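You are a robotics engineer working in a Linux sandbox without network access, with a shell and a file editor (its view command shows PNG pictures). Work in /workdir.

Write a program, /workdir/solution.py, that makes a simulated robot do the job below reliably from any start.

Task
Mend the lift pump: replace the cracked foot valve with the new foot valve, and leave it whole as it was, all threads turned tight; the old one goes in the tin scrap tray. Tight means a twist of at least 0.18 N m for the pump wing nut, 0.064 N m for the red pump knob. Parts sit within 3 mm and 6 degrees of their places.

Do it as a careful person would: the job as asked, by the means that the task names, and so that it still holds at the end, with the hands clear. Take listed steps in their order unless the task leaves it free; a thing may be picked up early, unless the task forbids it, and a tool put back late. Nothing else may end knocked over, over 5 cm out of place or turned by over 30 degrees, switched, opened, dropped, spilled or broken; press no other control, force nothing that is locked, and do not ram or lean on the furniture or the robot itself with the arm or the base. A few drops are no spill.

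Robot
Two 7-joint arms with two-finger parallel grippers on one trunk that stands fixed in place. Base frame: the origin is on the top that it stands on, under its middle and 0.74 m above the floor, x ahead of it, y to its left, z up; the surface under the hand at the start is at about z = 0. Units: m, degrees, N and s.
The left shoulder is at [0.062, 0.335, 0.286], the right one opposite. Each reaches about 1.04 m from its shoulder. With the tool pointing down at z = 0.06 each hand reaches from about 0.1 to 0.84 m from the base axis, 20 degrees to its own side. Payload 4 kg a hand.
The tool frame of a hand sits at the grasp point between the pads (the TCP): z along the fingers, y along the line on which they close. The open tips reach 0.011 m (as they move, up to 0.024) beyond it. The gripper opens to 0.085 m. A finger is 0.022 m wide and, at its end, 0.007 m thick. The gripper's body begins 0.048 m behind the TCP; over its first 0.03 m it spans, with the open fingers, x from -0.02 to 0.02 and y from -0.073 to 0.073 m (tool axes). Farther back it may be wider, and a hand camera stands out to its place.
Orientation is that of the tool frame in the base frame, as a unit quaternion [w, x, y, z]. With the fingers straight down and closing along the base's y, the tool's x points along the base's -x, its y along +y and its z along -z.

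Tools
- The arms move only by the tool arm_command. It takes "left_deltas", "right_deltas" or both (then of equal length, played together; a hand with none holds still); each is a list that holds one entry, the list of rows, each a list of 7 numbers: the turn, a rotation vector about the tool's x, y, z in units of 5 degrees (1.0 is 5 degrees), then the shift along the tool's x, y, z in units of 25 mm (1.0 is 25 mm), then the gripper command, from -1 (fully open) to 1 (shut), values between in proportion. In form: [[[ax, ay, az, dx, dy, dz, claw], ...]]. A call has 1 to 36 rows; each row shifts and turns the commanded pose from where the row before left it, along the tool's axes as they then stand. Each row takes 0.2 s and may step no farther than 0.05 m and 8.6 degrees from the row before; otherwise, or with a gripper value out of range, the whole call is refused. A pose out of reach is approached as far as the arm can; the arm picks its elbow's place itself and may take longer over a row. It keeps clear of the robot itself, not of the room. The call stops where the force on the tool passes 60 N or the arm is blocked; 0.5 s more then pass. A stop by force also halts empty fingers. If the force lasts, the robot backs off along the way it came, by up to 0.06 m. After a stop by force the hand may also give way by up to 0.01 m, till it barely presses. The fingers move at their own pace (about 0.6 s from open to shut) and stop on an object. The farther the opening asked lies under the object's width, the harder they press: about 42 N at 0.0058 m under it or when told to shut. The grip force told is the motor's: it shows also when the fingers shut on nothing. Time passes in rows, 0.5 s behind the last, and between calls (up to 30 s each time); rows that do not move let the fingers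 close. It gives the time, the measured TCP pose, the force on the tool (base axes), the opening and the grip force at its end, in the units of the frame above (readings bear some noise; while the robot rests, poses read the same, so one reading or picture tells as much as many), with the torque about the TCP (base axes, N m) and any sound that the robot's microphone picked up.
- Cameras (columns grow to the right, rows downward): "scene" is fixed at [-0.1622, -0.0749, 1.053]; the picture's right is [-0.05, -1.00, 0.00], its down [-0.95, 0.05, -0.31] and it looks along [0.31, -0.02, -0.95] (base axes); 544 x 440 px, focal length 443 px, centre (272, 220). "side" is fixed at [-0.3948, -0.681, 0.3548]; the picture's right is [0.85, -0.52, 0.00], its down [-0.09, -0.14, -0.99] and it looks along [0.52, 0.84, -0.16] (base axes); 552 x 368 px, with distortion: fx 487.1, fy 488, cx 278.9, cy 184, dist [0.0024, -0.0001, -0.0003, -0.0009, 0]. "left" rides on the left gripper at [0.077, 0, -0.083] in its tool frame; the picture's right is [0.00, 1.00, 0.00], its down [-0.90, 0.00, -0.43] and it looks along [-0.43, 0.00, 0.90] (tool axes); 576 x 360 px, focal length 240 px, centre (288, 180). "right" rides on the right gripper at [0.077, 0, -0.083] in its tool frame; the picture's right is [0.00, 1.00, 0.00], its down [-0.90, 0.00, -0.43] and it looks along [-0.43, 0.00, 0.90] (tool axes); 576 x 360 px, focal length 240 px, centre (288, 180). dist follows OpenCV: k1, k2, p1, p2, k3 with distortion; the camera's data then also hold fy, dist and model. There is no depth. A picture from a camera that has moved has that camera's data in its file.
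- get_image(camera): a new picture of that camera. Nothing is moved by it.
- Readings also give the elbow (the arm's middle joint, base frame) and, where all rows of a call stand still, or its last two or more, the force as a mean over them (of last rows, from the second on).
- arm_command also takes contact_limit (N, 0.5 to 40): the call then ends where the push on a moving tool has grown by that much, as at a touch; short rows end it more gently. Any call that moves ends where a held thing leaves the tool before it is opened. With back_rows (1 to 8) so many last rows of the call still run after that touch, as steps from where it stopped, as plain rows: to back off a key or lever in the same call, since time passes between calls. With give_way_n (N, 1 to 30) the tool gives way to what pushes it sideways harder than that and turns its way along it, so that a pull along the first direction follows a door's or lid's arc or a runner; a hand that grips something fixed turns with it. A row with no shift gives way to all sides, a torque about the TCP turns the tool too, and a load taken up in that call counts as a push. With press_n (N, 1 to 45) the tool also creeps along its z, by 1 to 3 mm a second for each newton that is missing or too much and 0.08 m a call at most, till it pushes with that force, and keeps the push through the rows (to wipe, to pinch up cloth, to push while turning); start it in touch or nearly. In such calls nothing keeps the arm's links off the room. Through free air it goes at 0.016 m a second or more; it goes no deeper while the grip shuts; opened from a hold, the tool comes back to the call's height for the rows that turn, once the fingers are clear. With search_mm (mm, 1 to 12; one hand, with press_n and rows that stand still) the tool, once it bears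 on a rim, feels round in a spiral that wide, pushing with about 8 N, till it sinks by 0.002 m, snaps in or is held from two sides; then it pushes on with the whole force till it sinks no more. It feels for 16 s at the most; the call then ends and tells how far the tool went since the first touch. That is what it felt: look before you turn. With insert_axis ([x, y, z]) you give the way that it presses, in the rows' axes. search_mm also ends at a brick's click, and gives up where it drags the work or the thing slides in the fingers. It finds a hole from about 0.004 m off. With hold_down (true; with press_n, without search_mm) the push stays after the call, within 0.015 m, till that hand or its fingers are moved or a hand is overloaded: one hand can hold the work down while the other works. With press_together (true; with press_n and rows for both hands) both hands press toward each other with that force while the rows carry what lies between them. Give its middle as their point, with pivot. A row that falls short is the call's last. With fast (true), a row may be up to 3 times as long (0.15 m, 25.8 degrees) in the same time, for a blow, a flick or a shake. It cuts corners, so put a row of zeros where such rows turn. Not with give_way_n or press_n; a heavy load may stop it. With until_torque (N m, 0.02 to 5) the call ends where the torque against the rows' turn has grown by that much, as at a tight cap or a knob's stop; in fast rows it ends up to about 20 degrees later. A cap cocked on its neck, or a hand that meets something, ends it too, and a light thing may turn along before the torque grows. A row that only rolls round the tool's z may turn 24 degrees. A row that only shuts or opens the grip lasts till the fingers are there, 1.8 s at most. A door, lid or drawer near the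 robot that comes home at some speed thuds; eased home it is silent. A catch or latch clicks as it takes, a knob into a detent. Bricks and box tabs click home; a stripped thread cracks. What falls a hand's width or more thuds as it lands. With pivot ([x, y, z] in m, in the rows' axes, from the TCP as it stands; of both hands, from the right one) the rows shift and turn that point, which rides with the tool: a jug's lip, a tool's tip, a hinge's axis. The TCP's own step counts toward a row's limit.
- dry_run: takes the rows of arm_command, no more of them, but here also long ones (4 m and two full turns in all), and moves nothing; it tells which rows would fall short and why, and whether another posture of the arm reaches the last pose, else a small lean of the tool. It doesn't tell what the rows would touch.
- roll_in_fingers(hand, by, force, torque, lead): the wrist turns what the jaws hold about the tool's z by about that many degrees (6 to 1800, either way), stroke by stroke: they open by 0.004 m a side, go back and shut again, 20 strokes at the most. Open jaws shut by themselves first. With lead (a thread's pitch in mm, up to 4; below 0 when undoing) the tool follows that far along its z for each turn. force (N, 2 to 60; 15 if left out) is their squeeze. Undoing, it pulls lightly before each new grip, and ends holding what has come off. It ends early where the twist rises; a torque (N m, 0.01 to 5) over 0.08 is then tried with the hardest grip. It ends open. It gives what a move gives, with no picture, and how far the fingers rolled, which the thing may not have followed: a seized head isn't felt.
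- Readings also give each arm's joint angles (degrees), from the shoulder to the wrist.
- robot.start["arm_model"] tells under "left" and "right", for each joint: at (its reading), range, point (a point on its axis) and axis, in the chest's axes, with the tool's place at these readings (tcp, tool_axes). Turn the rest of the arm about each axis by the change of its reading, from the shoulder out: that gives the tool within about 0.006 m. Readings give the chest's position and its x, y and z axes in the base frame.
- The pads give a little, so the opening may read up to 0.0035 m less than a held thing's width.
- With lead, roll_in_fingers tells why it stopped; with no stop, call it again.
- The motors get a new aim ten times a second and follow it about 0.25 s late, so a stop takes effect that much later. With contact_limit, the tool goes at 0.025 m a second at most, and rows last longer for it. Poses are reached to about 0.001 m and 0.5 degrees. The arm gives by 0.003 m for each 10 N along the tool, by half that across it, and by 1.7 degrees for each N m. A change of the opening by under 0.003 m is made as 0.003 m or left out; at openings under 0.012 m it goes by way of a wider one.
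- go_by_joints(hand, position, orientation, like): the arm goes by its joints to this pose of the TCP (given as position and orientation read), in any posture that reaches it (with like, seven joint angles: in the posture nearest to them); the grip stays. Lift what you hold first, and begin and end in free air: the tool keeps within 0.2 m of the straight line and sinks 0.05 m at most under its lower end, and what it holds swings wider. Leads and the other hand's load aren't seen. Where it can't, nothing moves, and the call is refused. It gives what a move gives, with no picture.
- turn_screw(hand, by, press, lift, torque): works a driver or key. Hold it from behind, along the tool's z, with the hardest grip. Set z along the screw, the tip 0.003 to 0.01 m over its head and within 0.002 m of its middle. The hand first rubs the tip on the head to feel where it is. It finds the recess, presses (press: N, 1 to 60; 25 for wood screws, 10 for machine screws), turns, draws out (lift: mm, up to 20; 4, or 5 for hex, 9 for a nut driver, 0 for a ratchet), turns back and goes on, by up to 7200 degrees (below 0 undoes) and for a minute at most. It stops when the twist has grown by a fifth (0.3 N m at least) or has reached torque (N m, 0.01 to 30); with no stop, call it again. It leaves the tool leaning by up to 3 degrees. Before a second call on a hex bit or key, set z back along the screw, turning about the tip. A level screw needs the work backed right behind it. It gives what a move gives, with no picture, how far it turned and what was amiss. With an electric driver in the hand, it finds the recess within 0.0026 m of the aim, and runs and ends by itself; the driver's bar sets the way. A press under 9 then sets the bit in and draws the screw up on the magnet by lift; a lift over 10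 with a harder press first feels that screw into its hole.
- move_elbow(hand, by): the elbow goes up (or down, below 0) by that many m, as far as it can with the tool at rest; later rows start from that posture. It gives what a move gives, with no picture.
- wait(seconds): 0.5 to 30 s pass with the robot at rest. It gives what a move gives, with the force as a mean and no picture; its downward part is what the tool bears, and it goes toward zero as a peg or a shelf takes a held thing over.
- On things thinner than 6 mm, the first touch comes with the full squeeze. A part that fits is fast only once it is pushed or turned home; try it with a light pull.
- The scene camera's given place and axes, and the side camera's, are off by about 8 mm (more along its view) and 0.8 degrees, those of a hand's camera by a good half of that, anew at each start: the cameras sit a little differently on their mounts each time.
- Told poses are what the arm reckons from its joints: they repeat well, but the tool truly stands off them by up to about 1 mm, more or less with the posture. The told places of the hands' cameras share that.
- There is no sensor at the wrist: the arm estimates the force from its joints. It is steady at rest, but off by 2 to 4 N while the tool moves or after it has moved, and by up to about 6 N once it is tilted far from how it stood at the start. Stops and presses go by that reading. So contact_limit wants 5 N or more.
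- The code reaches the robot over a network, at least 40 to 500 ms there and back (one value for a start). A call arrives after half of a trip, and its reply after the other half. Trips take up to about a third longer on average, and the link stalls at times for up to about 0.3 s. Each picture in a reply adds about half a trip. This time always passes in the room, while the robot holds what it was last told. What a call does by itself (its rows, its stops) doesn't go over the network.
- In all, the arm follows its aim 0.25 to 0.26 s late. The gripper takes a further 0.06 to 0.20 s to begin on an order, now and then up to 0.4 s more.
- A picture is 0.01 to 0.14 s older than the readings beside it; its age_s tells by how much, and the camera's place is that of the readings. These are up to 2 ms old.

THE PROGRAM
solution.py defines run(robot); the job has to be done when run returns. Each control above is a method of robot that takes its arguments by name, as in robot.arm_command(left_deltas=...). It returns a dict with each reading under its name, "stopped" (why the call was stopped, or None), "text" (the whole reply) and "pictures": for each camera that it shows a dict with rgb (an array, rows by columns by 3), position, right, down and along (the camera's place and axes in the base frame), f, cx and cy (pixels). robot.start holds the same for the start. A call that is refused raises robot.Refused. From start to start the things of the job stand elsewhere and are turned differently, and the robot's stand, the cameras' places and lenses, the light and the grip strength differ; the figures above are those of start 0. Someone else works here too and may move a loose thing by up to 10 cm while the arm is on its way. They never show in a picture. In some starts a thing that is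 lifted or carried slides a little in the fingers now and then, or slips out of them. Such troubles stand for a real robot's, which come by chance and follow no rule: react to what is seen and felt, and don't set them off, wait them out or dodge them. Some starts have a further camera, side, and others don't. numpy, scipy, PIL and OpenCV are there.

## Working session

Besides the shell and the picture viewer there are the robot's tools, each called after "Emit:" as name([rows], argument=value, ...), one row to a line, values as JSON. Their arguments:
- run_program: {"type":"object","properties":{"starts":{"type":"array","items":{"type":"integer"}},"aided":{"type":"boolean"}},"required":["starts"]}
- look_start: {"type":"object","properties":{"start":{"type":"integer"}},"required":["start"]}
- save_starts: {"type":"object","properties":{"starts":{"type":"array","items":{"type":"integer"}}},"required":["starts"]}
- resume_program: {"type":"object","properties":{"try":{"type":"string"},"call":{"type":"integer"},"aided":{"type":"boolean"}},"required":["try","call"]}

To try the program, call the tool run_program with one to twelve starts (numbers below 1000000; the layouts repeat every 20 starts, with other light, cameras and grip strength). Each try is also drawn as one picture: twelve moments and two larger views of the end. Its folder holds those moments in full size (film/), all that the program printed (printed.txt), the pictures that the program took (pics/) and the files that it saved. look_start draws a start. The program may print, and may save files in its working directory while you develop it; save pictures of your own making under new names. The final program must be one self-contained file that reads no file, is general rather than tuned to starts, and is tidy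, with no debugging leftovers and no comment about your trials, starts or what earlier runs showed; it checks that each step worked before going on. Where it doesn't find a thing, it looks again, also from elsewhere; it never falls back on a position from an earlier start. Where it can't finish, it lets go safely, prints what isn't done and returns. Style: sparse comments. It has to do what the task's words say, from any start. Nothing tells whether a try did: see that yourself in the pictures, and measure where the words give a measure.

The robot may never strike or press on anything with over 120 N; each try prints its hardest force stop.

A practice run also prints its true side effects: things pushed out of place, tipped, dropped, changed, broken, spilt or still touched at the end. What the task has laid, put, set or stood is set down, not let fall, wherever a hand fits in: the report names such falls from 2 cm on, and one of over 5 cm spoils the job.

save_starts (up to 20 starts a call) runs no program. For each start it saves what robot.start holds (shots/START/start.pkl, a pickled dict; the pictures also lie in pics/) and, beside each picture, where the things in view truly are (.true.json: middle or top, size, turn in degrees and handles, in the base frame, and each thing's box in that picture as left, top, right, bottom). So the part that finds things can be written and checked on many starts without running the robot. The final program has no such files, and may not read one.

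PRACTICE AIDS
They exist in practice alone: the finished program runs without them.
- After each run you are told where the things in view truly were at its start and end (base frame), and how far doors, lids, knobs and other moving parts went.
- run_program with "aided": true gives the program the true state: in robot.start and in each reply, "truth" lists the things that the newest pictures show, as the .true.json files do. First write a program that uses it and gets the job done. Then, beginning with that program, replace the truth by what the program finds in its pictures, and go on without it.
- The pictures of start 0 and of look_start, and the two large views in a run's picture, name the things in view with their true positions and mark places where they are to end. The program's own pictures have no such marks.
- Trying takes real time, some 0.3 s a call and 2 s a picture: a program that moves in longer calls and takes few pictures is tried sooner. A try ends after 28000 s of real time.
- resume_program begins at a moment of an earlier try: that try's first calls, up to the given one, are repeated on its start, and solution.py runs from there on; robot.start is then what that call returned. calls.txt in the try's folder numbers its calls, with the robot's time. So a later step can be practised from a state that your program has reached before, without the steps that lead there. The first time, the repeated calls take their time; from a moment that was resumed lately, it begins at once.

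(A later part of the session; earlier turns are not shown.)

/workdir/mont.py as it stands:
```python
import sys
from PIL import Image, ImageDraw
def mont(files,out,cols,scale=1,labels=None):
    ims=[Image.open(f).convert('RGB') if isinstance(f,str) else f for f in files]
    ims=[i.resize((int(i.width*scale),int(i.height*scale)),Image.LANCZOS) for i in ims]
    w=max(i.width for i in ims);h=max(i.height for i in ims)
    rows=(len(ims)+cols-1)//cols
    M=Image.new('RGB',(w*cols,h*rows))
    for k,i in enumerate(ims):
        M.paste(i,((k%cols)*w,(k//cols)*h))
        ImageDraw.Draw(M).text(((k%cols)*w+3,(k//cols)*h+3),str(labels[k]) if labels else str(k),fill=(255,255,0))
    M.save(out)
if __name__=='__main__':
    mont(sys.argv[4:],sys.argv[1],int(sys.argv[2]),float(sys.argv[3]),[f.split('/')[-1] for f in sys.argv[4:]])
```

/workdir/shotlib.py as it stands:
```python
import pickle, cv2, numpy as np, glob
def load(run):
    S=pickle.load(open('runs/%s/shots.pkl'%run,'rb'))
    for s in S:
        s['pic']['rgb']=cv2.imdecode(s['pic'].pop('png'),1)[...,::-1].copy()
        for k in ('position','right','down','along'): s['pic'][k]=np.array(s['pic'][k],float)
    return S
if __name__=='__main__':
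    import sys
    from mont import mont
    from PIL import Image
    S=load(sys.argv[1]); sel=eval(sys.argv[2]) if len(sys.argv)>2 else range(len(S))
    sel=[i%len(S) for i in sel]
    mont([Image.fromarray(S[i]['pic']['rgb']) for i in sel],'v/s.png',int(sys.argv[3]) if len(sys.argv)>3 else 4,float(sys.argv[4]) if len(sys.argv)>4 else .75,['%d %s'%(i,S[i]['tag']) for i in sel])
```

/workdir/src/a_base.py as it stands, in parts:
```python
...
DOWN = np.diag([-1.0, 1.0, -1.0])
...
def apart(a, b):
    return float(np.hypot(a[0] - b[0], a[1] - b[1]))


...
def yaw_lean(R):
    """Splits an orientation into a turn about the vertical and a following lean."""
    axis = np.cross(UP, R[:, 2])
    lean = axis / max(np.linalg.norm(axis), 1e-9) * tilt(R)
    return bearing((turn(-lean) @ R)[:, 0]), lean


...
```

View /workdir/v/a.png

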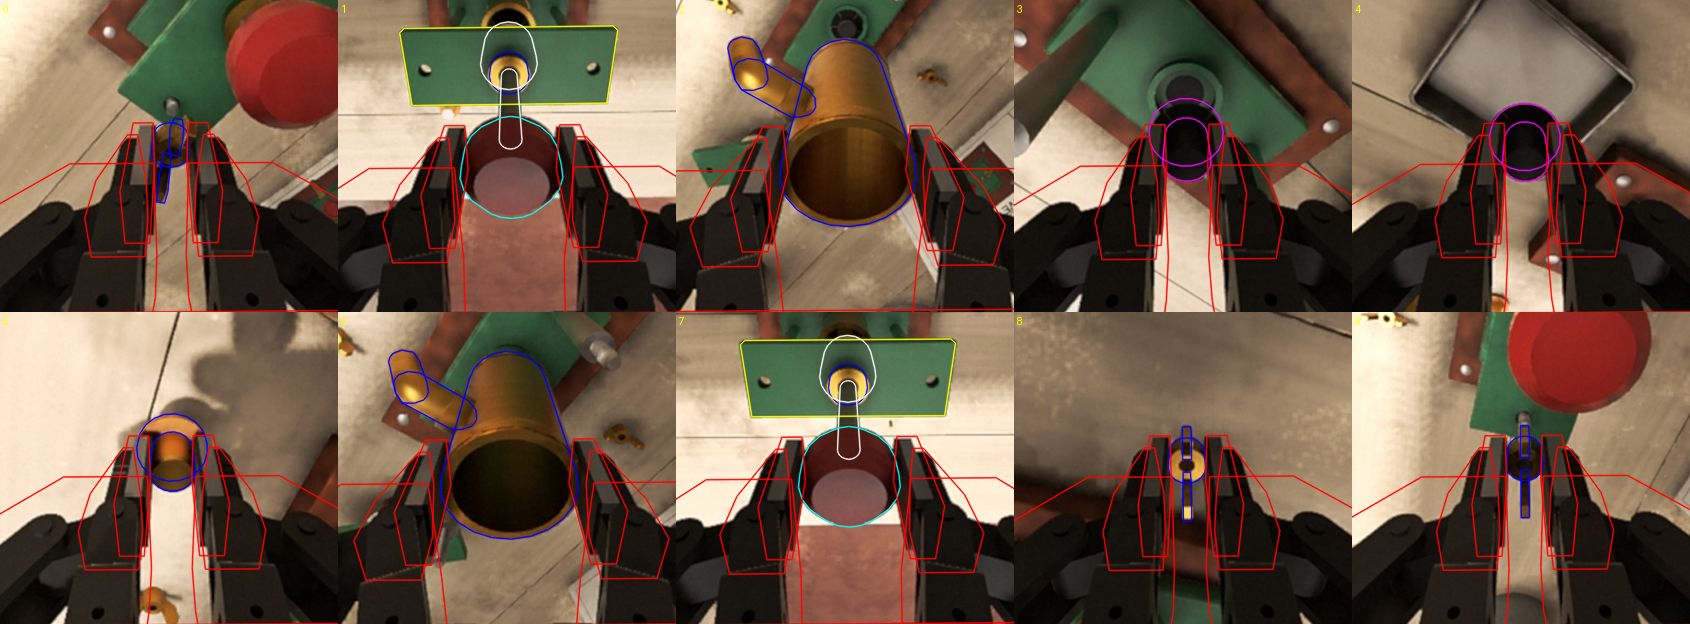

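```bash
cd /workdir && ls runs | tr '\n' ' '; grep -rhoi '.\{0,160\}\(spiral\|search\|felt\|sank\|two sides\).\{0,220\}' runs/*/printed.txt runs/*/calls.txt | cut -c1-420 | sed 's/[0-9.-]\+/N/g' | sort | uniq -c | sort -rn | head -12; echo; grep -h "tight\|SEARCHED" runs/022*/printed.txt | cut -c1-220; head -c 900 runs/022_start0/calls.txt
```

```text
002_start0 003_start0 004_start0 005_start0 006_start0 007_start0 008_start0 009_start0 010_start0 011_start0 012_start0 013_start0 013_start100 013_start20 013_start40 013_start60 013_start80 014_start0 015_start0 016_start0 017_start0 018_start1 018_start4 018_start5 018_start7 019_start0 019_start7 020_start7 021_start0 021_start15 021_start7 021_start8 022_start0 022_start15 022_start7 022_start8 023_start0 024_start0 025_start0       1 stopped in row N (right hand): it sank and bears again, or is held from two sides; the commanded pose is now the measured one
      1 search tN p [N  N N] d [N N N] yN gN F [N N  N] Tz N | [N, N, N] yN tN the right tool went since the first touch: [N, N, N] stopped in row N (right hand): it 
      1 search tN p [N  N N] d [N N N] yN gN F [N N  N] Tz N | [N, N, N] yN tN the right tool went since the first touch: [N, N, N]
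      1 search tN p [N  N N] d [N N N] yN gN F [N   N  N] Tz N | [N, N, N] yN tN the right tool went since the first touch: [N, N, N]
      1 sank and bears again, or is held from two sides; the commanded pos
      1 N l SEARCHED N [N   N N] gN j [N   N] Fz N

261 l tight True -90.0 [ 223.2 -124.4  174.6] g0.0 j [-15.   7.] Fz -0.8
284 l SEARCHED -0.3 [210.2   8.9 176.8] g14.7 j [-14.   4.] Fz 1.3
320 l tight True -75.0 [223.5  -3.7 175.2] g0.0 j [-16.  30.] Fz -0.2
346 r tight True -90.0 [247.3  63.9 174.6] g0.0 j [-10.  32.] Fz 2.0
400 r tight True -120.0 [250.2 190.9 177.2] g0.0 j [34. 34.] Fz 3.4
1 5.6 s arm_command
2 9.0 s go_by_joints
3 9.0 s get_image
4 11.4 s arm_command
5 11.4 s get_image
6 14.8 s arm_command
7 14.9 s get_image
8 18.5 s arm_command
9 18.5 s get_image
10 18.6 s get_image
11 19.4 s arm_command
12 24.1 s arm_command
13 24.9 s arm_command
14 25.6 s arm_command
15 26.9 s arm_command
16 34.7 s arm_command
17 42.6 s arm_command
18 47.7 s arm_command
19 48.5 s arm_command
20 50.2 s arm_command
21 50.3 s get_image
22 52.1 s arm_command
23 53.2 s arm_command
24 55.0 s arm_command
25 55.8 s arm_command
26 56.7 s arm_command
27 56.8 s get_image
28 60.0 s arm_command
29 60.0 s get_image
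30 60.8 s arm_command
31 62.2 s arm_command
32 63.2 s arm_command
33 64.1 s arm_command
34 64.2 s get_image
35 65.3 s arm_command
36 69.2 s arm_command
37 70.0 s arm_command
38 70.7 s arm_command
39 71.9 s arm_command
40 79.7 s arm_command
41 87.4 s arm_command
42 92.5 s arm_command
43 93
```

```bash
cd /workdir && grep -h "lowered\|pulled" runs/022_start{0,15}/printed.txt | cut -c1-140; grep -h -A1 "tight" runs/022*/printed.txt | grep wing | cut -c1-200; grep -l "short" runs/*/printed.txt; grep -h "fall short" runs/*/printed.txt | cut -c1-500 | head -4
```

```text
56 l pulled [ 209.9 -101.6  179.3] g14.7 j [44.  2.] Fz -1.3
62 l lowered first wing nut err [-0.5  0.2 -0.6] True [329.5 -44.8  26.4] g14.7 j [ 47. -22.] Fz 1.4
101 l pulled [209.8  11.  179.3] g14.0 j [69. 19.] Fz -2.5
107 l lowered second wing nut err [ 0.4 -0.1 -0.3] True [ 330.4 -105.1   26.7] g14.0 j [52. 18.] Fz 1.2
122 l lowered plunger with cover err [ 0.1 -0.1  0.2] True [ 225.1 -240.   156.2] g37.5 j [58. -1.] Fz -2.0
139 l lowered barrel err [-0.1  0.5  0.2] True [344.9 270.5  93.2] g49.9 j [ 52. 110.] Fz -1.6
157 l lowered cracked valve err [-0.3  0.3  0.4] True [299.7 136.3  36.4] g17.7 j [ 29. 125.] Fz 1.7
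174 l lowered new valve err [-0.2 -0.2  0. ] True [209.8 -45.2  62. ] g17.9 j [34.  9.] Fz 1.9
191 l lowered barrel err [ 0.  -0.5 -0.7] True [210.7 -44.4 123.2] g49.9 j [19. 70.] Fz -3.2
208 l lowered plunger with cover err [ 0.5 -0.2 -5.7] False [210.5 -45.2 240.3] g37.5 j [ 53. -48.] Fz -0.4
210 l lowered plunger with cover err [-0.  -0.4  0.8] True [210.  -45.4 208.8] g37.5 j [ 51. -46.] Fz 0.7
227 l lowered first wing nut err [-0.5 -0.1 -0.2] True [ 209.5 -101.1  174.8] g14.7 j [26. 18.] Fz 1.8
230 l pulled [ 209.8 -101.1  174.7] g14.7 j [-30.  54.] Fz -8.4
277 l lowered second wing nut err [-0.8  0.7  2.3] True [210.2   9.3 179.4] g14.7 j [-13.   3.] Fz 0.7
287 l pulled [208.6   9.6 176.9] g14.7 j [-29.  64.] Fz -7.6
58 r pulled [260.1  49.2 178.5] g14.8 j [-42.  46.] Fz 0.9
65 r lowered first wing nut err [-0.3 -0.1  0. ] True [379.8 119.9  27. ] g14.8 j [-32.  51.] Fz 3.7
105 r pulled [260.  160.5 179.2] g14.8 j [-52.  35.] Fz -0.1
112 r lowered second wing nut err [-0.3 -0.4 -0.4] True [139.7 164.6  26.6] g14.8 j [-52.  52.] Fz 1.1
133 r lowered plunger with cover err [-0.1 -0.  -0.4] True [259.9 -90.  155.6] g37.4 j [-16. -71.] Fz -0.1
153 r lowered barrel err [ 0.1  0.3 -0.3] True [ 365.1 -179.7   92.7] g49.9 j [-25.  19.] Fz -1.0
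171 r lowered cracked valve err [ 0.5  1.3 -1.7] False [291.3 339.1  37.3] g17.5 j [-12. -53.] Fz 5.7
218 l lowered new valve err [0.1 0.2 0.1] True [144.   61.6  33.3] g17.9 j [-22. -91.] Fz -0.2
247 r lowered new valve err [-0.7  0.6  0.4] True [260.5 106.5  61.9] g17.9 j [-23. -39.] Fz 3.0
266 r lowered barrel err [ 0.  -0.2 -1.6] True [259.1 106.1 124.4] g49.5 j [-45.  31.] Fz -1.7
286 r lowered plunger with cover err [ 0.3 -0.6 -1.2] True [260.8 106.7 245.6] g37.4 j [-25. -76.] Fz 0.8
289 r lowered plunger with cover err [ 0.6 -0.1 -0.7] False [261.1 107.2 208.1] g37.4 j [-24. -76.] Fz 9.2
310 r lowered first wing nut err [-0.1 -0.  -0.9] True [259.9  49.  174.1] g14.0 j [-49.  16.] Fz 0.0
312 r pulled [260.1  48.9 174. ] g14.0 j [  6. -19.] Fz -8.1
364 r lowered second wing nut err [ 0.4 -0.8 -1.3] True [259.2 164.3 175.4] g14.4 j [-9. 33.] Fz -0.5
366 r pulled [262.6 163.5 175.4] g14.4 j [48. -3.] Fz -7.9
{'name': 'pump wing nut', 'centre': [0.21, -0.101, 0.153], 'size': [0.038, 0.015, 0.022], 'yaw': -94.0, 'tilt': 0, 'foot_top_z': [0.142, 0.164]} 90.0
{'name': 'pump wing nut', 'centre': [0.21, 0.011, 0.153], 'size': [0.038, 0.015, 0.022], 'yaw': -94.0, 'tilt': 0, 'foot_top_z': [0.142, 0.164]} 90.0
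{'name': 'pump wing nut', 'centre': [0.26, 0.049, 0.153], 'size': [0.038, 0.015, 0.022], 'yaw': -101.0, 'tilt': 0, 'foot_top_z': [0.142, 0.164]} -90.0
{'name': 'pump wing nut', 'centre': [0.26, 0.161, 0.153], 'size': [0.038, 0.015, 0.022], 'yaw': -81.0, 'tilt': 0, 'foot_top_z': [0.142, 0.164]} 270.0
runs/019_start0/printed.txt
runs/019_start7/printed.txt
runs/022_start15/printed.txt
runs/024_start0/printed.txt
runs/025_start0/printed.txt
{'stopped': None, 'text': 'right hand would fall short: row 7, 8, 9, 10 (row 7: joint 4 at its end (1 is at the shoulder); short by 0.02 m and 0.0 degrees; no clear posture reaches the last pose from here)', 'right hand would fall short': 'row 7, 8, 9, 10 (row 7: joint 4 at its end (1 is at the shoulder); short by 0.02 m and 0.0 degrees; no clear posture reaches the last pose from here)', 'pictures': {}}
{'stopped': None, 'text': 'right hand would fall short: row 7, 8, 9, 10 (row 7: joint 4 at its end (1 is at the shoulder); short by 0.02 m and 0.0 degrees; no clear posture reaches the last pose from here)', 'right hand would fall short': 'row 7, 8, 9, 10 (row 7: joint 4 at its end (1 is at the shoulder); short by 0.02 m and 0.0 degrees; no clear posture reaches the last pose from here)', 'pictures': {}}
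```

```bash
cd /workdir && python3 - <<'E'
from vis import *
for run in('022_start0','022_start7','022_start15'):
    S=shotlib.load(run); out=[]
    for i,sh in enumerate(S):
        if sh['tag'].endswith('nut') or i==2:
            o=min([o for o in sh['truth'] if 'wing nut' in o['name']],key=lambda o:apart(o['centre'],sh['p']))
            out.append('%s:%d(t%d z%d)'%(sh['tag'][:4],o['yaw'],yaw_lean(sh['R']@DOWN)[0],1000*o['foot_top_z'][0]))
    print(run,' '.join(out))
E
for r in 012_start0 013_start0 014_start0 015_start0 016_start0 017_start0; do echo == $r; tail -n 14 runs/$r/printed.txt | cut -c1-170; done | head -90
```

```text
022_start0 cali:-90(t111 z142) undo:-140(t45 z148) lift:-56(t129 z175) carr:4(t-169 z30) left:4(t-169 z0) undo:-123(t44 z148) lift:-27(t130 z175) carr:-12(t145 z30) left:-12(t145 z0) hove:4(t-170 z0) hove:4(t-175 z0) lift:4(t-175 z31) carr:-75(t105 z173) left:-140(t39 z148) tigh:-94(t90 z142) hove:-12(t145 z0) hove:-12(t168 z0) lift:-12(t168 z30) carr:-75(t105 z173) left:-149(t39 z148) tigh:-94(t90 z142)
022_start7 cali:-180(t148 z142) undo:127(t134 z148) lift:-162(t-140 z174) carr:108(t129 z29) left:108(t129 z0) undo:143(t134 z148) lift:-131(t-140 z174) carr:-86(t-95 z31) left:-86(t-95 z0) hove:108(t129 z0) hove:108(t107 z0) lift:108(t107 z30) carr:-165(t-165 z171)
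022_start15 cali:-90(t-114 z142) undo:-139(t-135 z148) lift:-56(t-50 z174) carr:-56(t-49 z29) left:-56(t-49 z0) undo:-128(t-135 z148) lift:-41(t-50 z175) carr:4(t-5 z30) left:4(t-5 z0) hove:-56(t-49 z0) hove:-56(t-55 z0) lift:-56(t-55 z29) carr:-75(t-75 z173) left:-162(t-139 z148) tigh:-101(t-89 z142) hove:4(t-4 z0) hove:4(t4 z0) lift:4(t4 z30) carr:-75(t-74 z171) left:-120(t-139 z148) tigh:-81(t-88 z142)
== 012_start0
more [ 0.2098 -0.101   0.1708] y-80.6 0.0361 [-1.7  0.2 -0.4] 0.11 | [0.21, -0.101, 0.155] 165.0 0  []
more [ 0.2098 -0.101   0.1708] y-81.6 0.0361 [-1.9 -0.1  0.3] 0.17 | [0.21, -0.101, 0.155] 164.0 0  []
more [ 0.2098 -0.101   0.1708] y-82.6 0.0361 [-1.8 -0.2  0.4] 0.14 | [0.21, -0.101, 0.155] 163.0 0  []
more [ 0.2098 -0.101   0.1708] y-83.5 0.0361 [-1.1  0.1  0.7] 0.18 | [0.21, -0.101, 0.155] 162.0 0  []
more [ 0.2098 -0.101   0.1708] y-84.8 0.0361 [-1.3  0.5  0.6] 0.19 | [0.21, -0.101, 0.155] 161.0 0  []
more [ 0.2098 -0.101   0.1708] y-85.5 0.0361 [-1.2  0.6  0.9] 0.19 | [0.21, -0.101, 0.155] 160.0 0  []
more [ 0.2098 -0.101   0.1708] y-86.9 0.0361 [-1.1  0.4  1. ] 0.2 | [0.21, -0.101, 0.155] 159.0 0  []
more [ 0.2098 -0.101   0.1708] y-87.9 0.0361 [-0.8  0.2  1.1] 0.2 | [0.21, -0.101, 0.155] 158.0 0  []
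more [ 0.2098 -0.101   0.1708] y-88.9 0.0361 [-0.2  0.   0.8] 0.23 | [0.21, -0.101, 0.155] 157.0 0  []
more [ 0.2098 -0.101   0.1707] y-89.6 0.0361 [-0.6 -0.1  1.3] 0.25 | [0.21, -0.101, 0.155] 156.0 0  []
more [ 0.2099 -0.101   0.1707] y-91.0 0.0361 [-0.6  0.1  1. ] 0.19 | [0.21, -0.101, 0.155] 155.0 0  []
more [ 0.2099 -0.101   0.1707] y-91.6 0.0361 [-0.2 -0.5  1.3] 0.21 | [0.21, -0.101, 0.155] 154.0 0  []
more [ 0.2099 -0.101   0.1707] y-92.8 0.0361 [ 0.  -0.5  1.3] 0.16 | [0.21, -0.101, 0.155] 153.0 0  []
more [ 0.2098 -0.101   0.1707] y-93.7 0.0361 [ 0.2 -0.7  0.8] 0.22 | [0.21, -0.101, 0.155] 152.0 0  []
== 013_start0
sim 13.0 real 30.363826513290405 Mon Dec 28 07:58:27 2026
== 014_start0
k20 t27.0 p [ 228.4 -106.7  173.5] d [ 0.4 -0.7  0.1] y-90.1 g0.0 F [ 1.8 -4.4  1.2] Tz 0.06 | [0.21, -0.101, 0.154] y-134.0 t0 
k36 t30.7 p [ 228.6 -106.3  173.2] d [ 0.6 -0.3 -0.2] y-90.1 g0.0 F [ 0.3 -4.3  2.2] Tz 0.04 | [0.21, -0.101, 0.155] y-132.0 t0 
k52 t34.5 p [ 228.8 -106.6  173.4] d [ 0.8 -0.6 -0. ] y-90.1 g0.0 F [-0.4 -6.1  1.3] Tz 0.04 | [0.21, -0.101, 0.156] y-135.0 t0 
k20 t41.4 p [ 227.5 -103.1  174.2] d [-0.5  2.9  0.8] y-90.1 g0.0 F [-3.5 11.3  3.7] Tz -0.02 | [0.21, -0.101, 0.154] y-56.0 t0 
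lim8 k20 t42.5 p [ 227.7 -105.1  174.5] d [-0.3  0.   1.1] y-90.1 g0.0 F [ 1.3 -0.4 -0.5] Tz 0.1 | [0.21, -0.101, 0.154] y-79.0 t0 stopped in row 1 (right hand): the forc
lim8 k4 t48.8 p [ 227.8 -102.4  173.4] d [-0.2 -0.  -0. ] y-90.2 g0.0 F [-0.6 -1.   1.5] Tz -0.04 | [0.21, -0.101, 0.153] y-68.0 t0 stopped in row 17 (right hand): the fo
lim8 k1 t50.8 p [ 225.8 -123.5  173.7] d [0.  4.  0.2] y-90.4 g0.0 F [-1.5 -1.5  1.2] Tz 0.14 | [0.21, -0.101, 0.153] y-90.0 t0 stopped in row 4 (right hand): the force o
lim6 k1 t51.8 p [ 223.8 -123.2  173.6] d [0.  4.3 0.1] y-90.4 g0.0 F [-0.8 -1.7 -0.2] Tz 0.06 | [0.21, -0.101, 0.153] y-92.0 t0 stopped in row 1 (right hand): the force o
lim6 k1 t52.9 p [ 223.3 -123.2  173.7] d [0.  4.3 0.2] y-90.4 g0.0 F [ 0.2 -1.7  0.2] Tz 0.08 | [0.21, -0.101, 0.153] y-93.0 t0 stopped in row 1 (right hand): the force o
lim6 k1 t53.9 p [ 223.3 -123.3  173.7] d [0.  4.2 0.2] y-90.4 g0.0 F [ 1.1 -1.1  0.7] Tz 0.16 | [0.21, -0.101, 0.153] y-93.0 t0 stopped in row 1 (right hand): the force o
lim6 k1 t54.9 p [ 223.3 -123.3  173.7] d [0.  4.2 0.2] y-90.4 g0.0 F [ 1.  -1.   0.2] Tz 0.13 | [0.21, -0.101, 0.153] y-93.0 t0 stopped in row 1 (right hand): the force o
lim6 k1 t55.9 p [ 223.3 -123.4  173.8] d [0.  4.1 0.3] y-90.4 g0.0 F [ 1.1 -1.1  0. ] Tz 0.2 | [0.21, -0.101, 0.153] y-93.0 t0 stopped in row 1 (right hand): the force on
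lim6 k1 t56.9 p [ 223.3 -123.5  173.8] d [0.  4.  0.3] y-90.4 g0.0 F [ 1.3 -1.   0.4] Tz 0.12 | [0.21, -0.101, 0.153] y-93.0 t0 stopped in row 1 (right hand): the force o
up t57.8 p [ 223.1 -124.2  224.6] d [-0.2  3.3  1.1] y-90.4 g0.0 F [-0.4 -1.7 -2.3] Tz 0.02 | [0.21, -0.101, 0.153] y-93.0 t0 
== 015_start0
strip1 t142.4 p [ 217.2 -128.3  174.2] d [ 3.4 -3.3  0.2] y-90.4 g0.0 F [ 9.6 -8.5  1.4] Tz -0.11 | [0.21, -0.101, 0.153] y-91.0 t0 
strip1 t143.5 p [ 216.7 -128.4  174.2] d [ 3.6 -3.4  0.2] y-90.5 g0.0 F [11.  -8.6  1.2] Tz -0.13 | [0.21, -0.101, 0.153] y-92.0 t0 
strip1 t144.7 p [ 216.6 -128.3  174.2] d [ 4.2 -3.3  0.2] y-90.5 g0.0 F [10.8 -8.6  1.2] Tz -0.13 | [0.21, -0.101, 0.153] y-93.0 t0 
strip1 t145.8 p [ 216.4 -128.3  174.2] d [ 4.7 -3.3  0.2] y-90.5 g0.0 F [11.5 -8.7  1.1] Tz -0.14 | [0.21, -0.101, 0.153] y-93.0 t0 
strip1 t147.0 p [ 215.8 -128.3  174.2] d [ 4.8 -3.3  0.2] y-90.5 g0.0 F [13.1 -8.8  0.9] Tz -0.15 | [0.21, -0.101, 0.153] y-95.0 t0 
strip1 t148.1 p [ 215.4 -128.3  174.2] d [ 5.1 -3.3  0.2] y-90.6 g0.0 F [13.8 -8.8  0.7] Tz -0.15 | [0.21, -0.101, 0.153] y-96.0 t0 
strip1 t149.3 p [ 215.1 -128.3  174.3] d [ 5.5 -3.3  0.3] y-90.6 g0.0 F [14.2 -8.8  0.6] Tz -0.16 | [0.21, -0.101, 0.153] y-97.0 t0 
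strip1 t150.4 p [ 214.5 -128.2  174.4] d [ 5.6 -3.2  0.4] y-90.6 g0.0 F [15.6 -9.5  0.6] Tz -0.23 | [0.21, -0.101, 0.153] y-99.0 t0 
strip1 t151.6 p [ 214.4 -128.2  174.4] d [ 6.2 -3.2  0.4] y-90.6 g0.0 F [15.3 -9.5  0.6] Tz -0.23 | [0.21, -0.101, 0.153] y-99.0 t0 
strip1 t152.7 p [ 214.1 -128.2  174.4] d [ 6.6 -3.2  0.4] y-90.6 g0.0 F [16.5 -9.7  0.4] Tz -0.24 | [0.21, -0.101, 0.153] y-100.0 t0 
strip1 t153.9 p [ 213.4 -128.4  174.2] d [ 6.6 -3.4  0.2] y-90.6 g0.0 F [18.1 -9.9  0.2] Tz -0.23 | [0.21, -0.101, 0.153] y-102.0 t0 
strip1 t155.0 p [ 213.1 -128.4  174.2] d [ 7.  -3.4  0.2] y-90.6 g0.0 F [ 18.8 -10.    0. ] Tz -0.23 | [0.21, -0.101, 0.153] y-103.0 t0 
strip1 t156.2 p [ 212.9 -128.3  174.2] d [ 7.5 -3.3  0.2] y-90.8 g0.0 F [ 19.1 -10.   -0.1] Tz -0.23 | [0.21, -0.101, 0.153] y-103.0 t0 
strip1 back t156.9 p [ 216.  -127.6  173.8] d [-1.4 -2.6 -0.2] y-90.1 g0.0 F [-2.2 -3.8  2.1] Tz 0.07 | [0.21, -0.101, 0.153] y-103.0 t0 
== 016_start0
a266 t187.8 p [208.9  -7.8 175.5] d [ 0.4 -0.3  0.4] y-90.1 g0.0 F [-1.1 -1.5  1.8] Tz -0.05 | [0.21, 0.011, 0.154] y135.0 t0 
a289 t188.6 p [217.7  -6.5 175.3] d [ 0.1 -0.3  0. ] y-90.1 g0.0 F [-1.8 -1.7  2.5] Tz 0.01 | [0.21, 0.011, 0.154] y155.0 t0 
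a311 t189.3 p [226.4  -2.4 175.7] d [ 0.8 -0.8  0.4] y-90.1 g0.0 F [-1.  -1.6  2.8] Tz -0.1 | [0.21, 0.011, 0.154] y173.0 t0 
a334 t190.1 p [231.6   6.3 175.9] d [0.5 0.6 0.5] y-90.1 g0.0 F [-0.7 -1.8  2.5] Tz 0.02 | [0.21, 0.011, 0.154] y-158.0 t0 
a356 t190.8 p [233.5  14.4 175.7] d [ 0.1 -0.2  0.3] y-90.1 g0.0 F [-0.6 -3.4  3. ] Tz 0.05 | [0.21, 0.011, 0.154] y-134.0 t0 
a379 t191.6 p [232.3  23.5 175.6] d [ 0.1 -0.2  0.2] y-90.1 g0.0 F [-1.5 -2.   1.6] Tz 0.08 | [0.21, 0.011, 0.154] y-115.0 t0 
a401 t192.4 p [227.4  31.1 175.7] d [-0.2 -0.4  0.2] y-90.1 g0.0 F [ 0.8 -2.5  0.8] Tz 0.06 | [0.21, 0.011, 0.154] y-100.0 t0 
a424 t193.2 p [220.7  36.5 175.8] d [ 0.4 -0.6  0.2] y-90.1 g0.0 F [ 2.7 -1.9  1. ] Tz 0.11 | [0.21, 0.011, 0.154] y-76.0 t0 
a1144 t200.1 p [220.3  37.2 177.8] d [-0.   0.1  0.3] y-90.0 g0.0 F [ 0.6 -2.8  1.1] Tz 0.12 | [0.21, 0.011, 0.156] y-76.0 t0 
a1864 t207.1 p [220.8  37.3 179.9] d [0.5 0.2 0.4] y-90.0 g0.0 F [ 1.2 -1.7  2. ] Tz 0.03 | [0.21, 0.011, 0.158] y-77.0 t0 
a1954 t208.4 p [188.7  26.7 179.7] d [-0.2  0.4 -0.1] y-90.0 g0.0 F [1.4 0.2 2.5] Tz -0.06 | [0.21, 0.011, 0.158] y6.0 t0 
a2044 t209.8 p [199.3  -6.2 179.9] d [-0.4 -1.1 -0.1] y-90.1 g0.0 F [-3.2  0.5  1. ] Tz 0.21 | [0.21, 0.011, 0.159] y107.0 t0 
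a2134 t211.1 p [231.8   5.2 180.1] d [ 0.7 -0.5 -0.2] y-90.1 g0.0 F [-0.9 -1.8  1.6] Tz 0.1 | [0.21, 0.011, 0.159] y-162.0 t0 
up t211.9 p [231.4   5.5 210.4] d [ 0.3 -0.2  0.2] y-90.1 g0.0 F [-2.3 -0.8  0.2] Tz 0.05 | [0.21, 0.011, 0.159] y-162.0 t0 
== 017_start0
search t262.9 p [200.6  13.4 182.7] d [0. 0. 0.] y-48.0 g10.3 F [-0.   0.2  8.2] Tz 0.08 | [0.21, 0.011, 0.159] y-38.0 t0 the right tool went since the first touch: [-0.0

touch [0, 0] t265.9 p [202.8  11.9 183.1] d [-7.2  0.9 -0. ] y-47.6 g8.7 F [-2.5 -0.8  1.2] Tz 0.05 | [0.21, 0.011, 0.159] y-26.0 t0 stopped in row 1 (right hand): the fo
search t280.9 p [210.5  19.2 182.9] d [0. 0. 0.] y-47.1 g9.7 F [-1.9 -1.4  8.3] Tz -0.05 | [0.21, 0.011, 0.159] y-69.0 t0 the right tool went since the first touch: [0.00

turned t283.6 p [216.3  16.6 182.8] d [ 5.8 -2.6  0.2] y-135.0 g9.2 F [-0.7 -4.8  9.1] Tz 0.03 | [0.21, 0.011, 0.159] y-143.0 t0 
pull t284.4 p [215.2  17.1 183.1] d [ 4.7 -2.1 -3.5] y-134.8 g9.2 F [ 1.6 -1.7  0.2] Tz -0.03 | [0.21, 0.011, 0.159] y-141.0 t0 
left t286.8 p [213.9   9.5 207.7] d [ 4.  -1.5 -2.3] y-135.1 g29.9 F [0.4 0.1 0.2] Tz -0.09 | [0.21, 0.011, 0.159] y-139.0 t0 
down t292.5 p [188.3  25.1 179.4] d [-0.1 -0.  -0.1] y-90.0 g0.0 F [-0.6 -1.   2.6] Tz 0.15 | [0.21, 0.011, 0.159] y-139.0 t0 
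a-563 t299.4 p [187.8  25.4 178.5] d [-0.6  0.3 -0. ] y-90.0 g0.0 F [-2.1 -1.   2.3] Tz 0.01 | [0.21, 0.011, 0.157] y-64.0 t0 
a-1283 t306.4 p [187.9  25.1 177. ] d [-0.5 -0.   0.4] y-90.0 g0.0 F [-3.2 -2.1  1.1] Tz 0.24 | [0.21, 0.011, 0.155] y-64.0 t0 
a-1643 t310.2 p [188.   25.1 175.8] d [-0.4 -0.1  0.3] y-90.0 g0.0 F [-2.2 -0.8  1.8] Tz 0.16 | [0.21, 0.011, 0.154] y-64.0 t0 
a-2018 t316.9 p [186.6  12.5 174.7] d [-0.2 -0.1  0.1] y-90.7 g0.0 F [-1.5  0.4  1.4] Tz 0.23 | [0.21, 0.011, 0.153] y-44.0 t0 stopped in row 25 (right hand): the force o
up t318.6 p [187.3  13.6 205. ] d [0.6 0.4 0.6] y-90.5 g0.0 F [-1.4 -0.1 -0.1] Tz 0.24 | [0.21, 0.011, 0.153] y-44.0 t0 
```

```bash
cd /workdir && grep -v '^$' runs/017_start0/printed.txt | grep -v "^touch\|^down" | sed 's/ d \[[^]]*\]//; s/ Tz [-0-9.]*//' | cut -c1-125 | head -64; grep "^strip0\|^tight" runs/015_start0/printed.txt | sed 's/ Tz [-0-9.]*//' | cut -c1-125 | awk 'NR%3==1' | head -16
```

```text
pushed t214.6 p [233.9  16.5 180.9] y-90.1 g0.0 F [-1.1 -2.8  1.9] | [0.21, 0.011, 0.159] y-130.0 t0 
grip t219.2 p [209.7  10.7 175. ] y-135.1 g14.7 F [-1.   0.2  1.7] | [0.21, 0.011, 0.159] y-130.0 t0 
pull -125 t220.8 p [209.7  10.7 175.1] y-124.8 g14.7 F [ 1.4  1.8 -6.8] | [0.21, 0.011, 0.159] y-120.0 t0 
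pull -115 t223.0 p [209.7  10.7 175.1] y-115.0 g14.7 F [ 0.1  0.3 -7.2] | [0.21, 0.011, 0.159] y-110.0 t0 
pull -105 t225.3 p [209.7  10.7 175.1] y-105.2 g14.7 F [ 0.6 -0.3 -7.3] | [0.21, 0.011, 0.159] y-100.0 t0 
pull -95 t227.5 p [209.7  10.7 175.1] y-95.3 g14.7 F [ 0.5  0.3 -6.7] | [0.21, 0.011, 0.159] y-90.0 t0 
pull -85 t229.8 p [210.1  11.  178.3] y-85.1 g14.7 F [-0.5 -0.7  0.4] | [0.21, 0.011, 0.162] y-80.0 t0 
lifted t231.6 p [209.7  10.9 195. ] y-45.0 g14.7 F [ 0.1 -0.5  0.5] | [0.21, 0.011, 0.179] y-40.0 t0 
search t242.9 p [209.5  11.5 174.7] y-45.0 g14.0 F [-0.8 -1.3  8.4] | [0.21, 0.011, 0.159] y-24.0 t0 the right tool went sinc
ght_elbow: [0.1639, -0.226, 0.68]
right joints allow a turn about the tool's z of: [290.0, -180.0]
the right tool went since the first touch: [-0.0024, -0.001, -0.0027]
chest position: [0.0001, -0.0001, 0.2857]
chest axes: [[1.0, 0.0, 0.0], [0.0, 1.0, 0.0], [0.0, 0.0, 1.0]]
stopped in row 2 (right hand): it sank and bears again, or is held from two sides; the commanded pose is now the measured one
search t262.9 p [200.6  13.4 182.7] y-48.0 g10.3 F [-0.   0.2  8.2] | [0.21, 0.011, 0.159] y-38.0 t0 the right tool went sinc
search t280.9 p [210.5  19.2 182.9] y-47.1 g9.7 F [-1.9 -1.4  8.3] | [0.21, 0.011, 0.159] y-69.0 t0 the right tool went since
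turned t283.6 p [216.3  16.6 182.8] y-135.0 g9.2 F [-0.7 -4.8  9.1] | [0.21, 0.011, 0.159] y-143.0 t0 
pull t284.4 p [215.2  17.1 183.1] y-134.8 g9.2 F [ 1.6 -1.7  0.2] | [0.21, 0.011, 0.159] y-141.0 t0 
left t286.8 p [213.9   9.5 207.7] y-135.1 g29.9 F [0.4 0.1 0.2] | [0.21, 0.011, 0.159] y-139.0 t0 
a-563 t299.4 p [187.8  25.4 178.5] y-90.0 g0.0 F [-2.1 -1.   2.3] | [0.21, 0.011, 0.157] y-64.0 t0 
a-1283 t306.4 p [187.9  25.1 177. ] y-90.0 g0.0 F [-3.2 -2.1  1.1] | [0.21, 0.011, 0.155] y-64.0 t0 
a-1643 t310.2 p [188.   25.1 175.8] y-90.0 g0.0 F [-2.2 -0.8  1.8] | [0.21, 0.011, 0.154] y-64.0 t0 
a-2018 t316.9 p [186.6  12.5 174.7] y-90.7 g0.0 F [-1.5  0.4  1.4] | [0.21, 0.011, 0.153] y-44.0 t0 stopped in row 25 (right 
up t318.6 p [187.3  13.6 205. ] y-90.5 g0.0 F [-1.4 -0.1 -0.1] | [0.21, 0.011, 0.153] y-44.0 t0 
tight1 touch t96.3 p [ 223.3 -125.   173.5] d [ 0.   0.  -0.5] y-90.2 g0.0 F [-0.1 -0.1  0.8] | [0.21, -0.101, 0.153] y-93.0 
tight1 t99.7 p [ 223.2 -125.   173.5] d [ 2.   0.  -0.5] y-90.3 g0.0 F [ 4.5 -1.4  0.5] | [0.21, -0.101, 0.153] y-93.0 t0 
tight1 t103.1 p [ 223.1 -125.   173.6] d [ 4.   0.  -0.4] y-90.4 g0.0 F [ 9.1 -2.7 -0.4] | [0.21, -0.101, 0.153] y-93.0 t0 
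tight1 back t106.2 p [ 230.  -125.5  173.7] d [ 0.3 -0.5 -0.3] y-90.2 g0.0 F [-1.6 -0.3  0.5] | [0.21, -0.101, 0.153] y-93.0 
```

```bash
cd /workdir && cut -d' ' -f1 runs/015_start0/printed.txt | uniq -c | tr '\n' ';'; echo; grep -h "F \[ *-\?[2-4][0-9]\.\|F \[[^]]* -\?[2-4][0-9]\.[0-9]* [^]]*\]" runs/01[4-6]_start0/printed.txt | sed 's/ Tz [-0-9.]*//' | cut -c1-135 | awk 'NR%4==0' | head -20
```

```text
     11 undo2;     10 tight1;     14 undo1;     26 strip1;
strip t168.4 p [ 208.4 -126.7  173.9] d [0. 0. 0.] y-91.1 g0.0 F [ 29.6 -18.4   0.8] | [0.21, -0.101, 0.153] y-118.0 t0 
strip t173.0 p [ 205.8 -125.8  173.8] d [ 5.1 -0.8 -0.1] y-90.1 g0.0 F [ 36.6 -17.   -2.8] | [0.21, -0.101, 0.153] y-127.0 t0 
```

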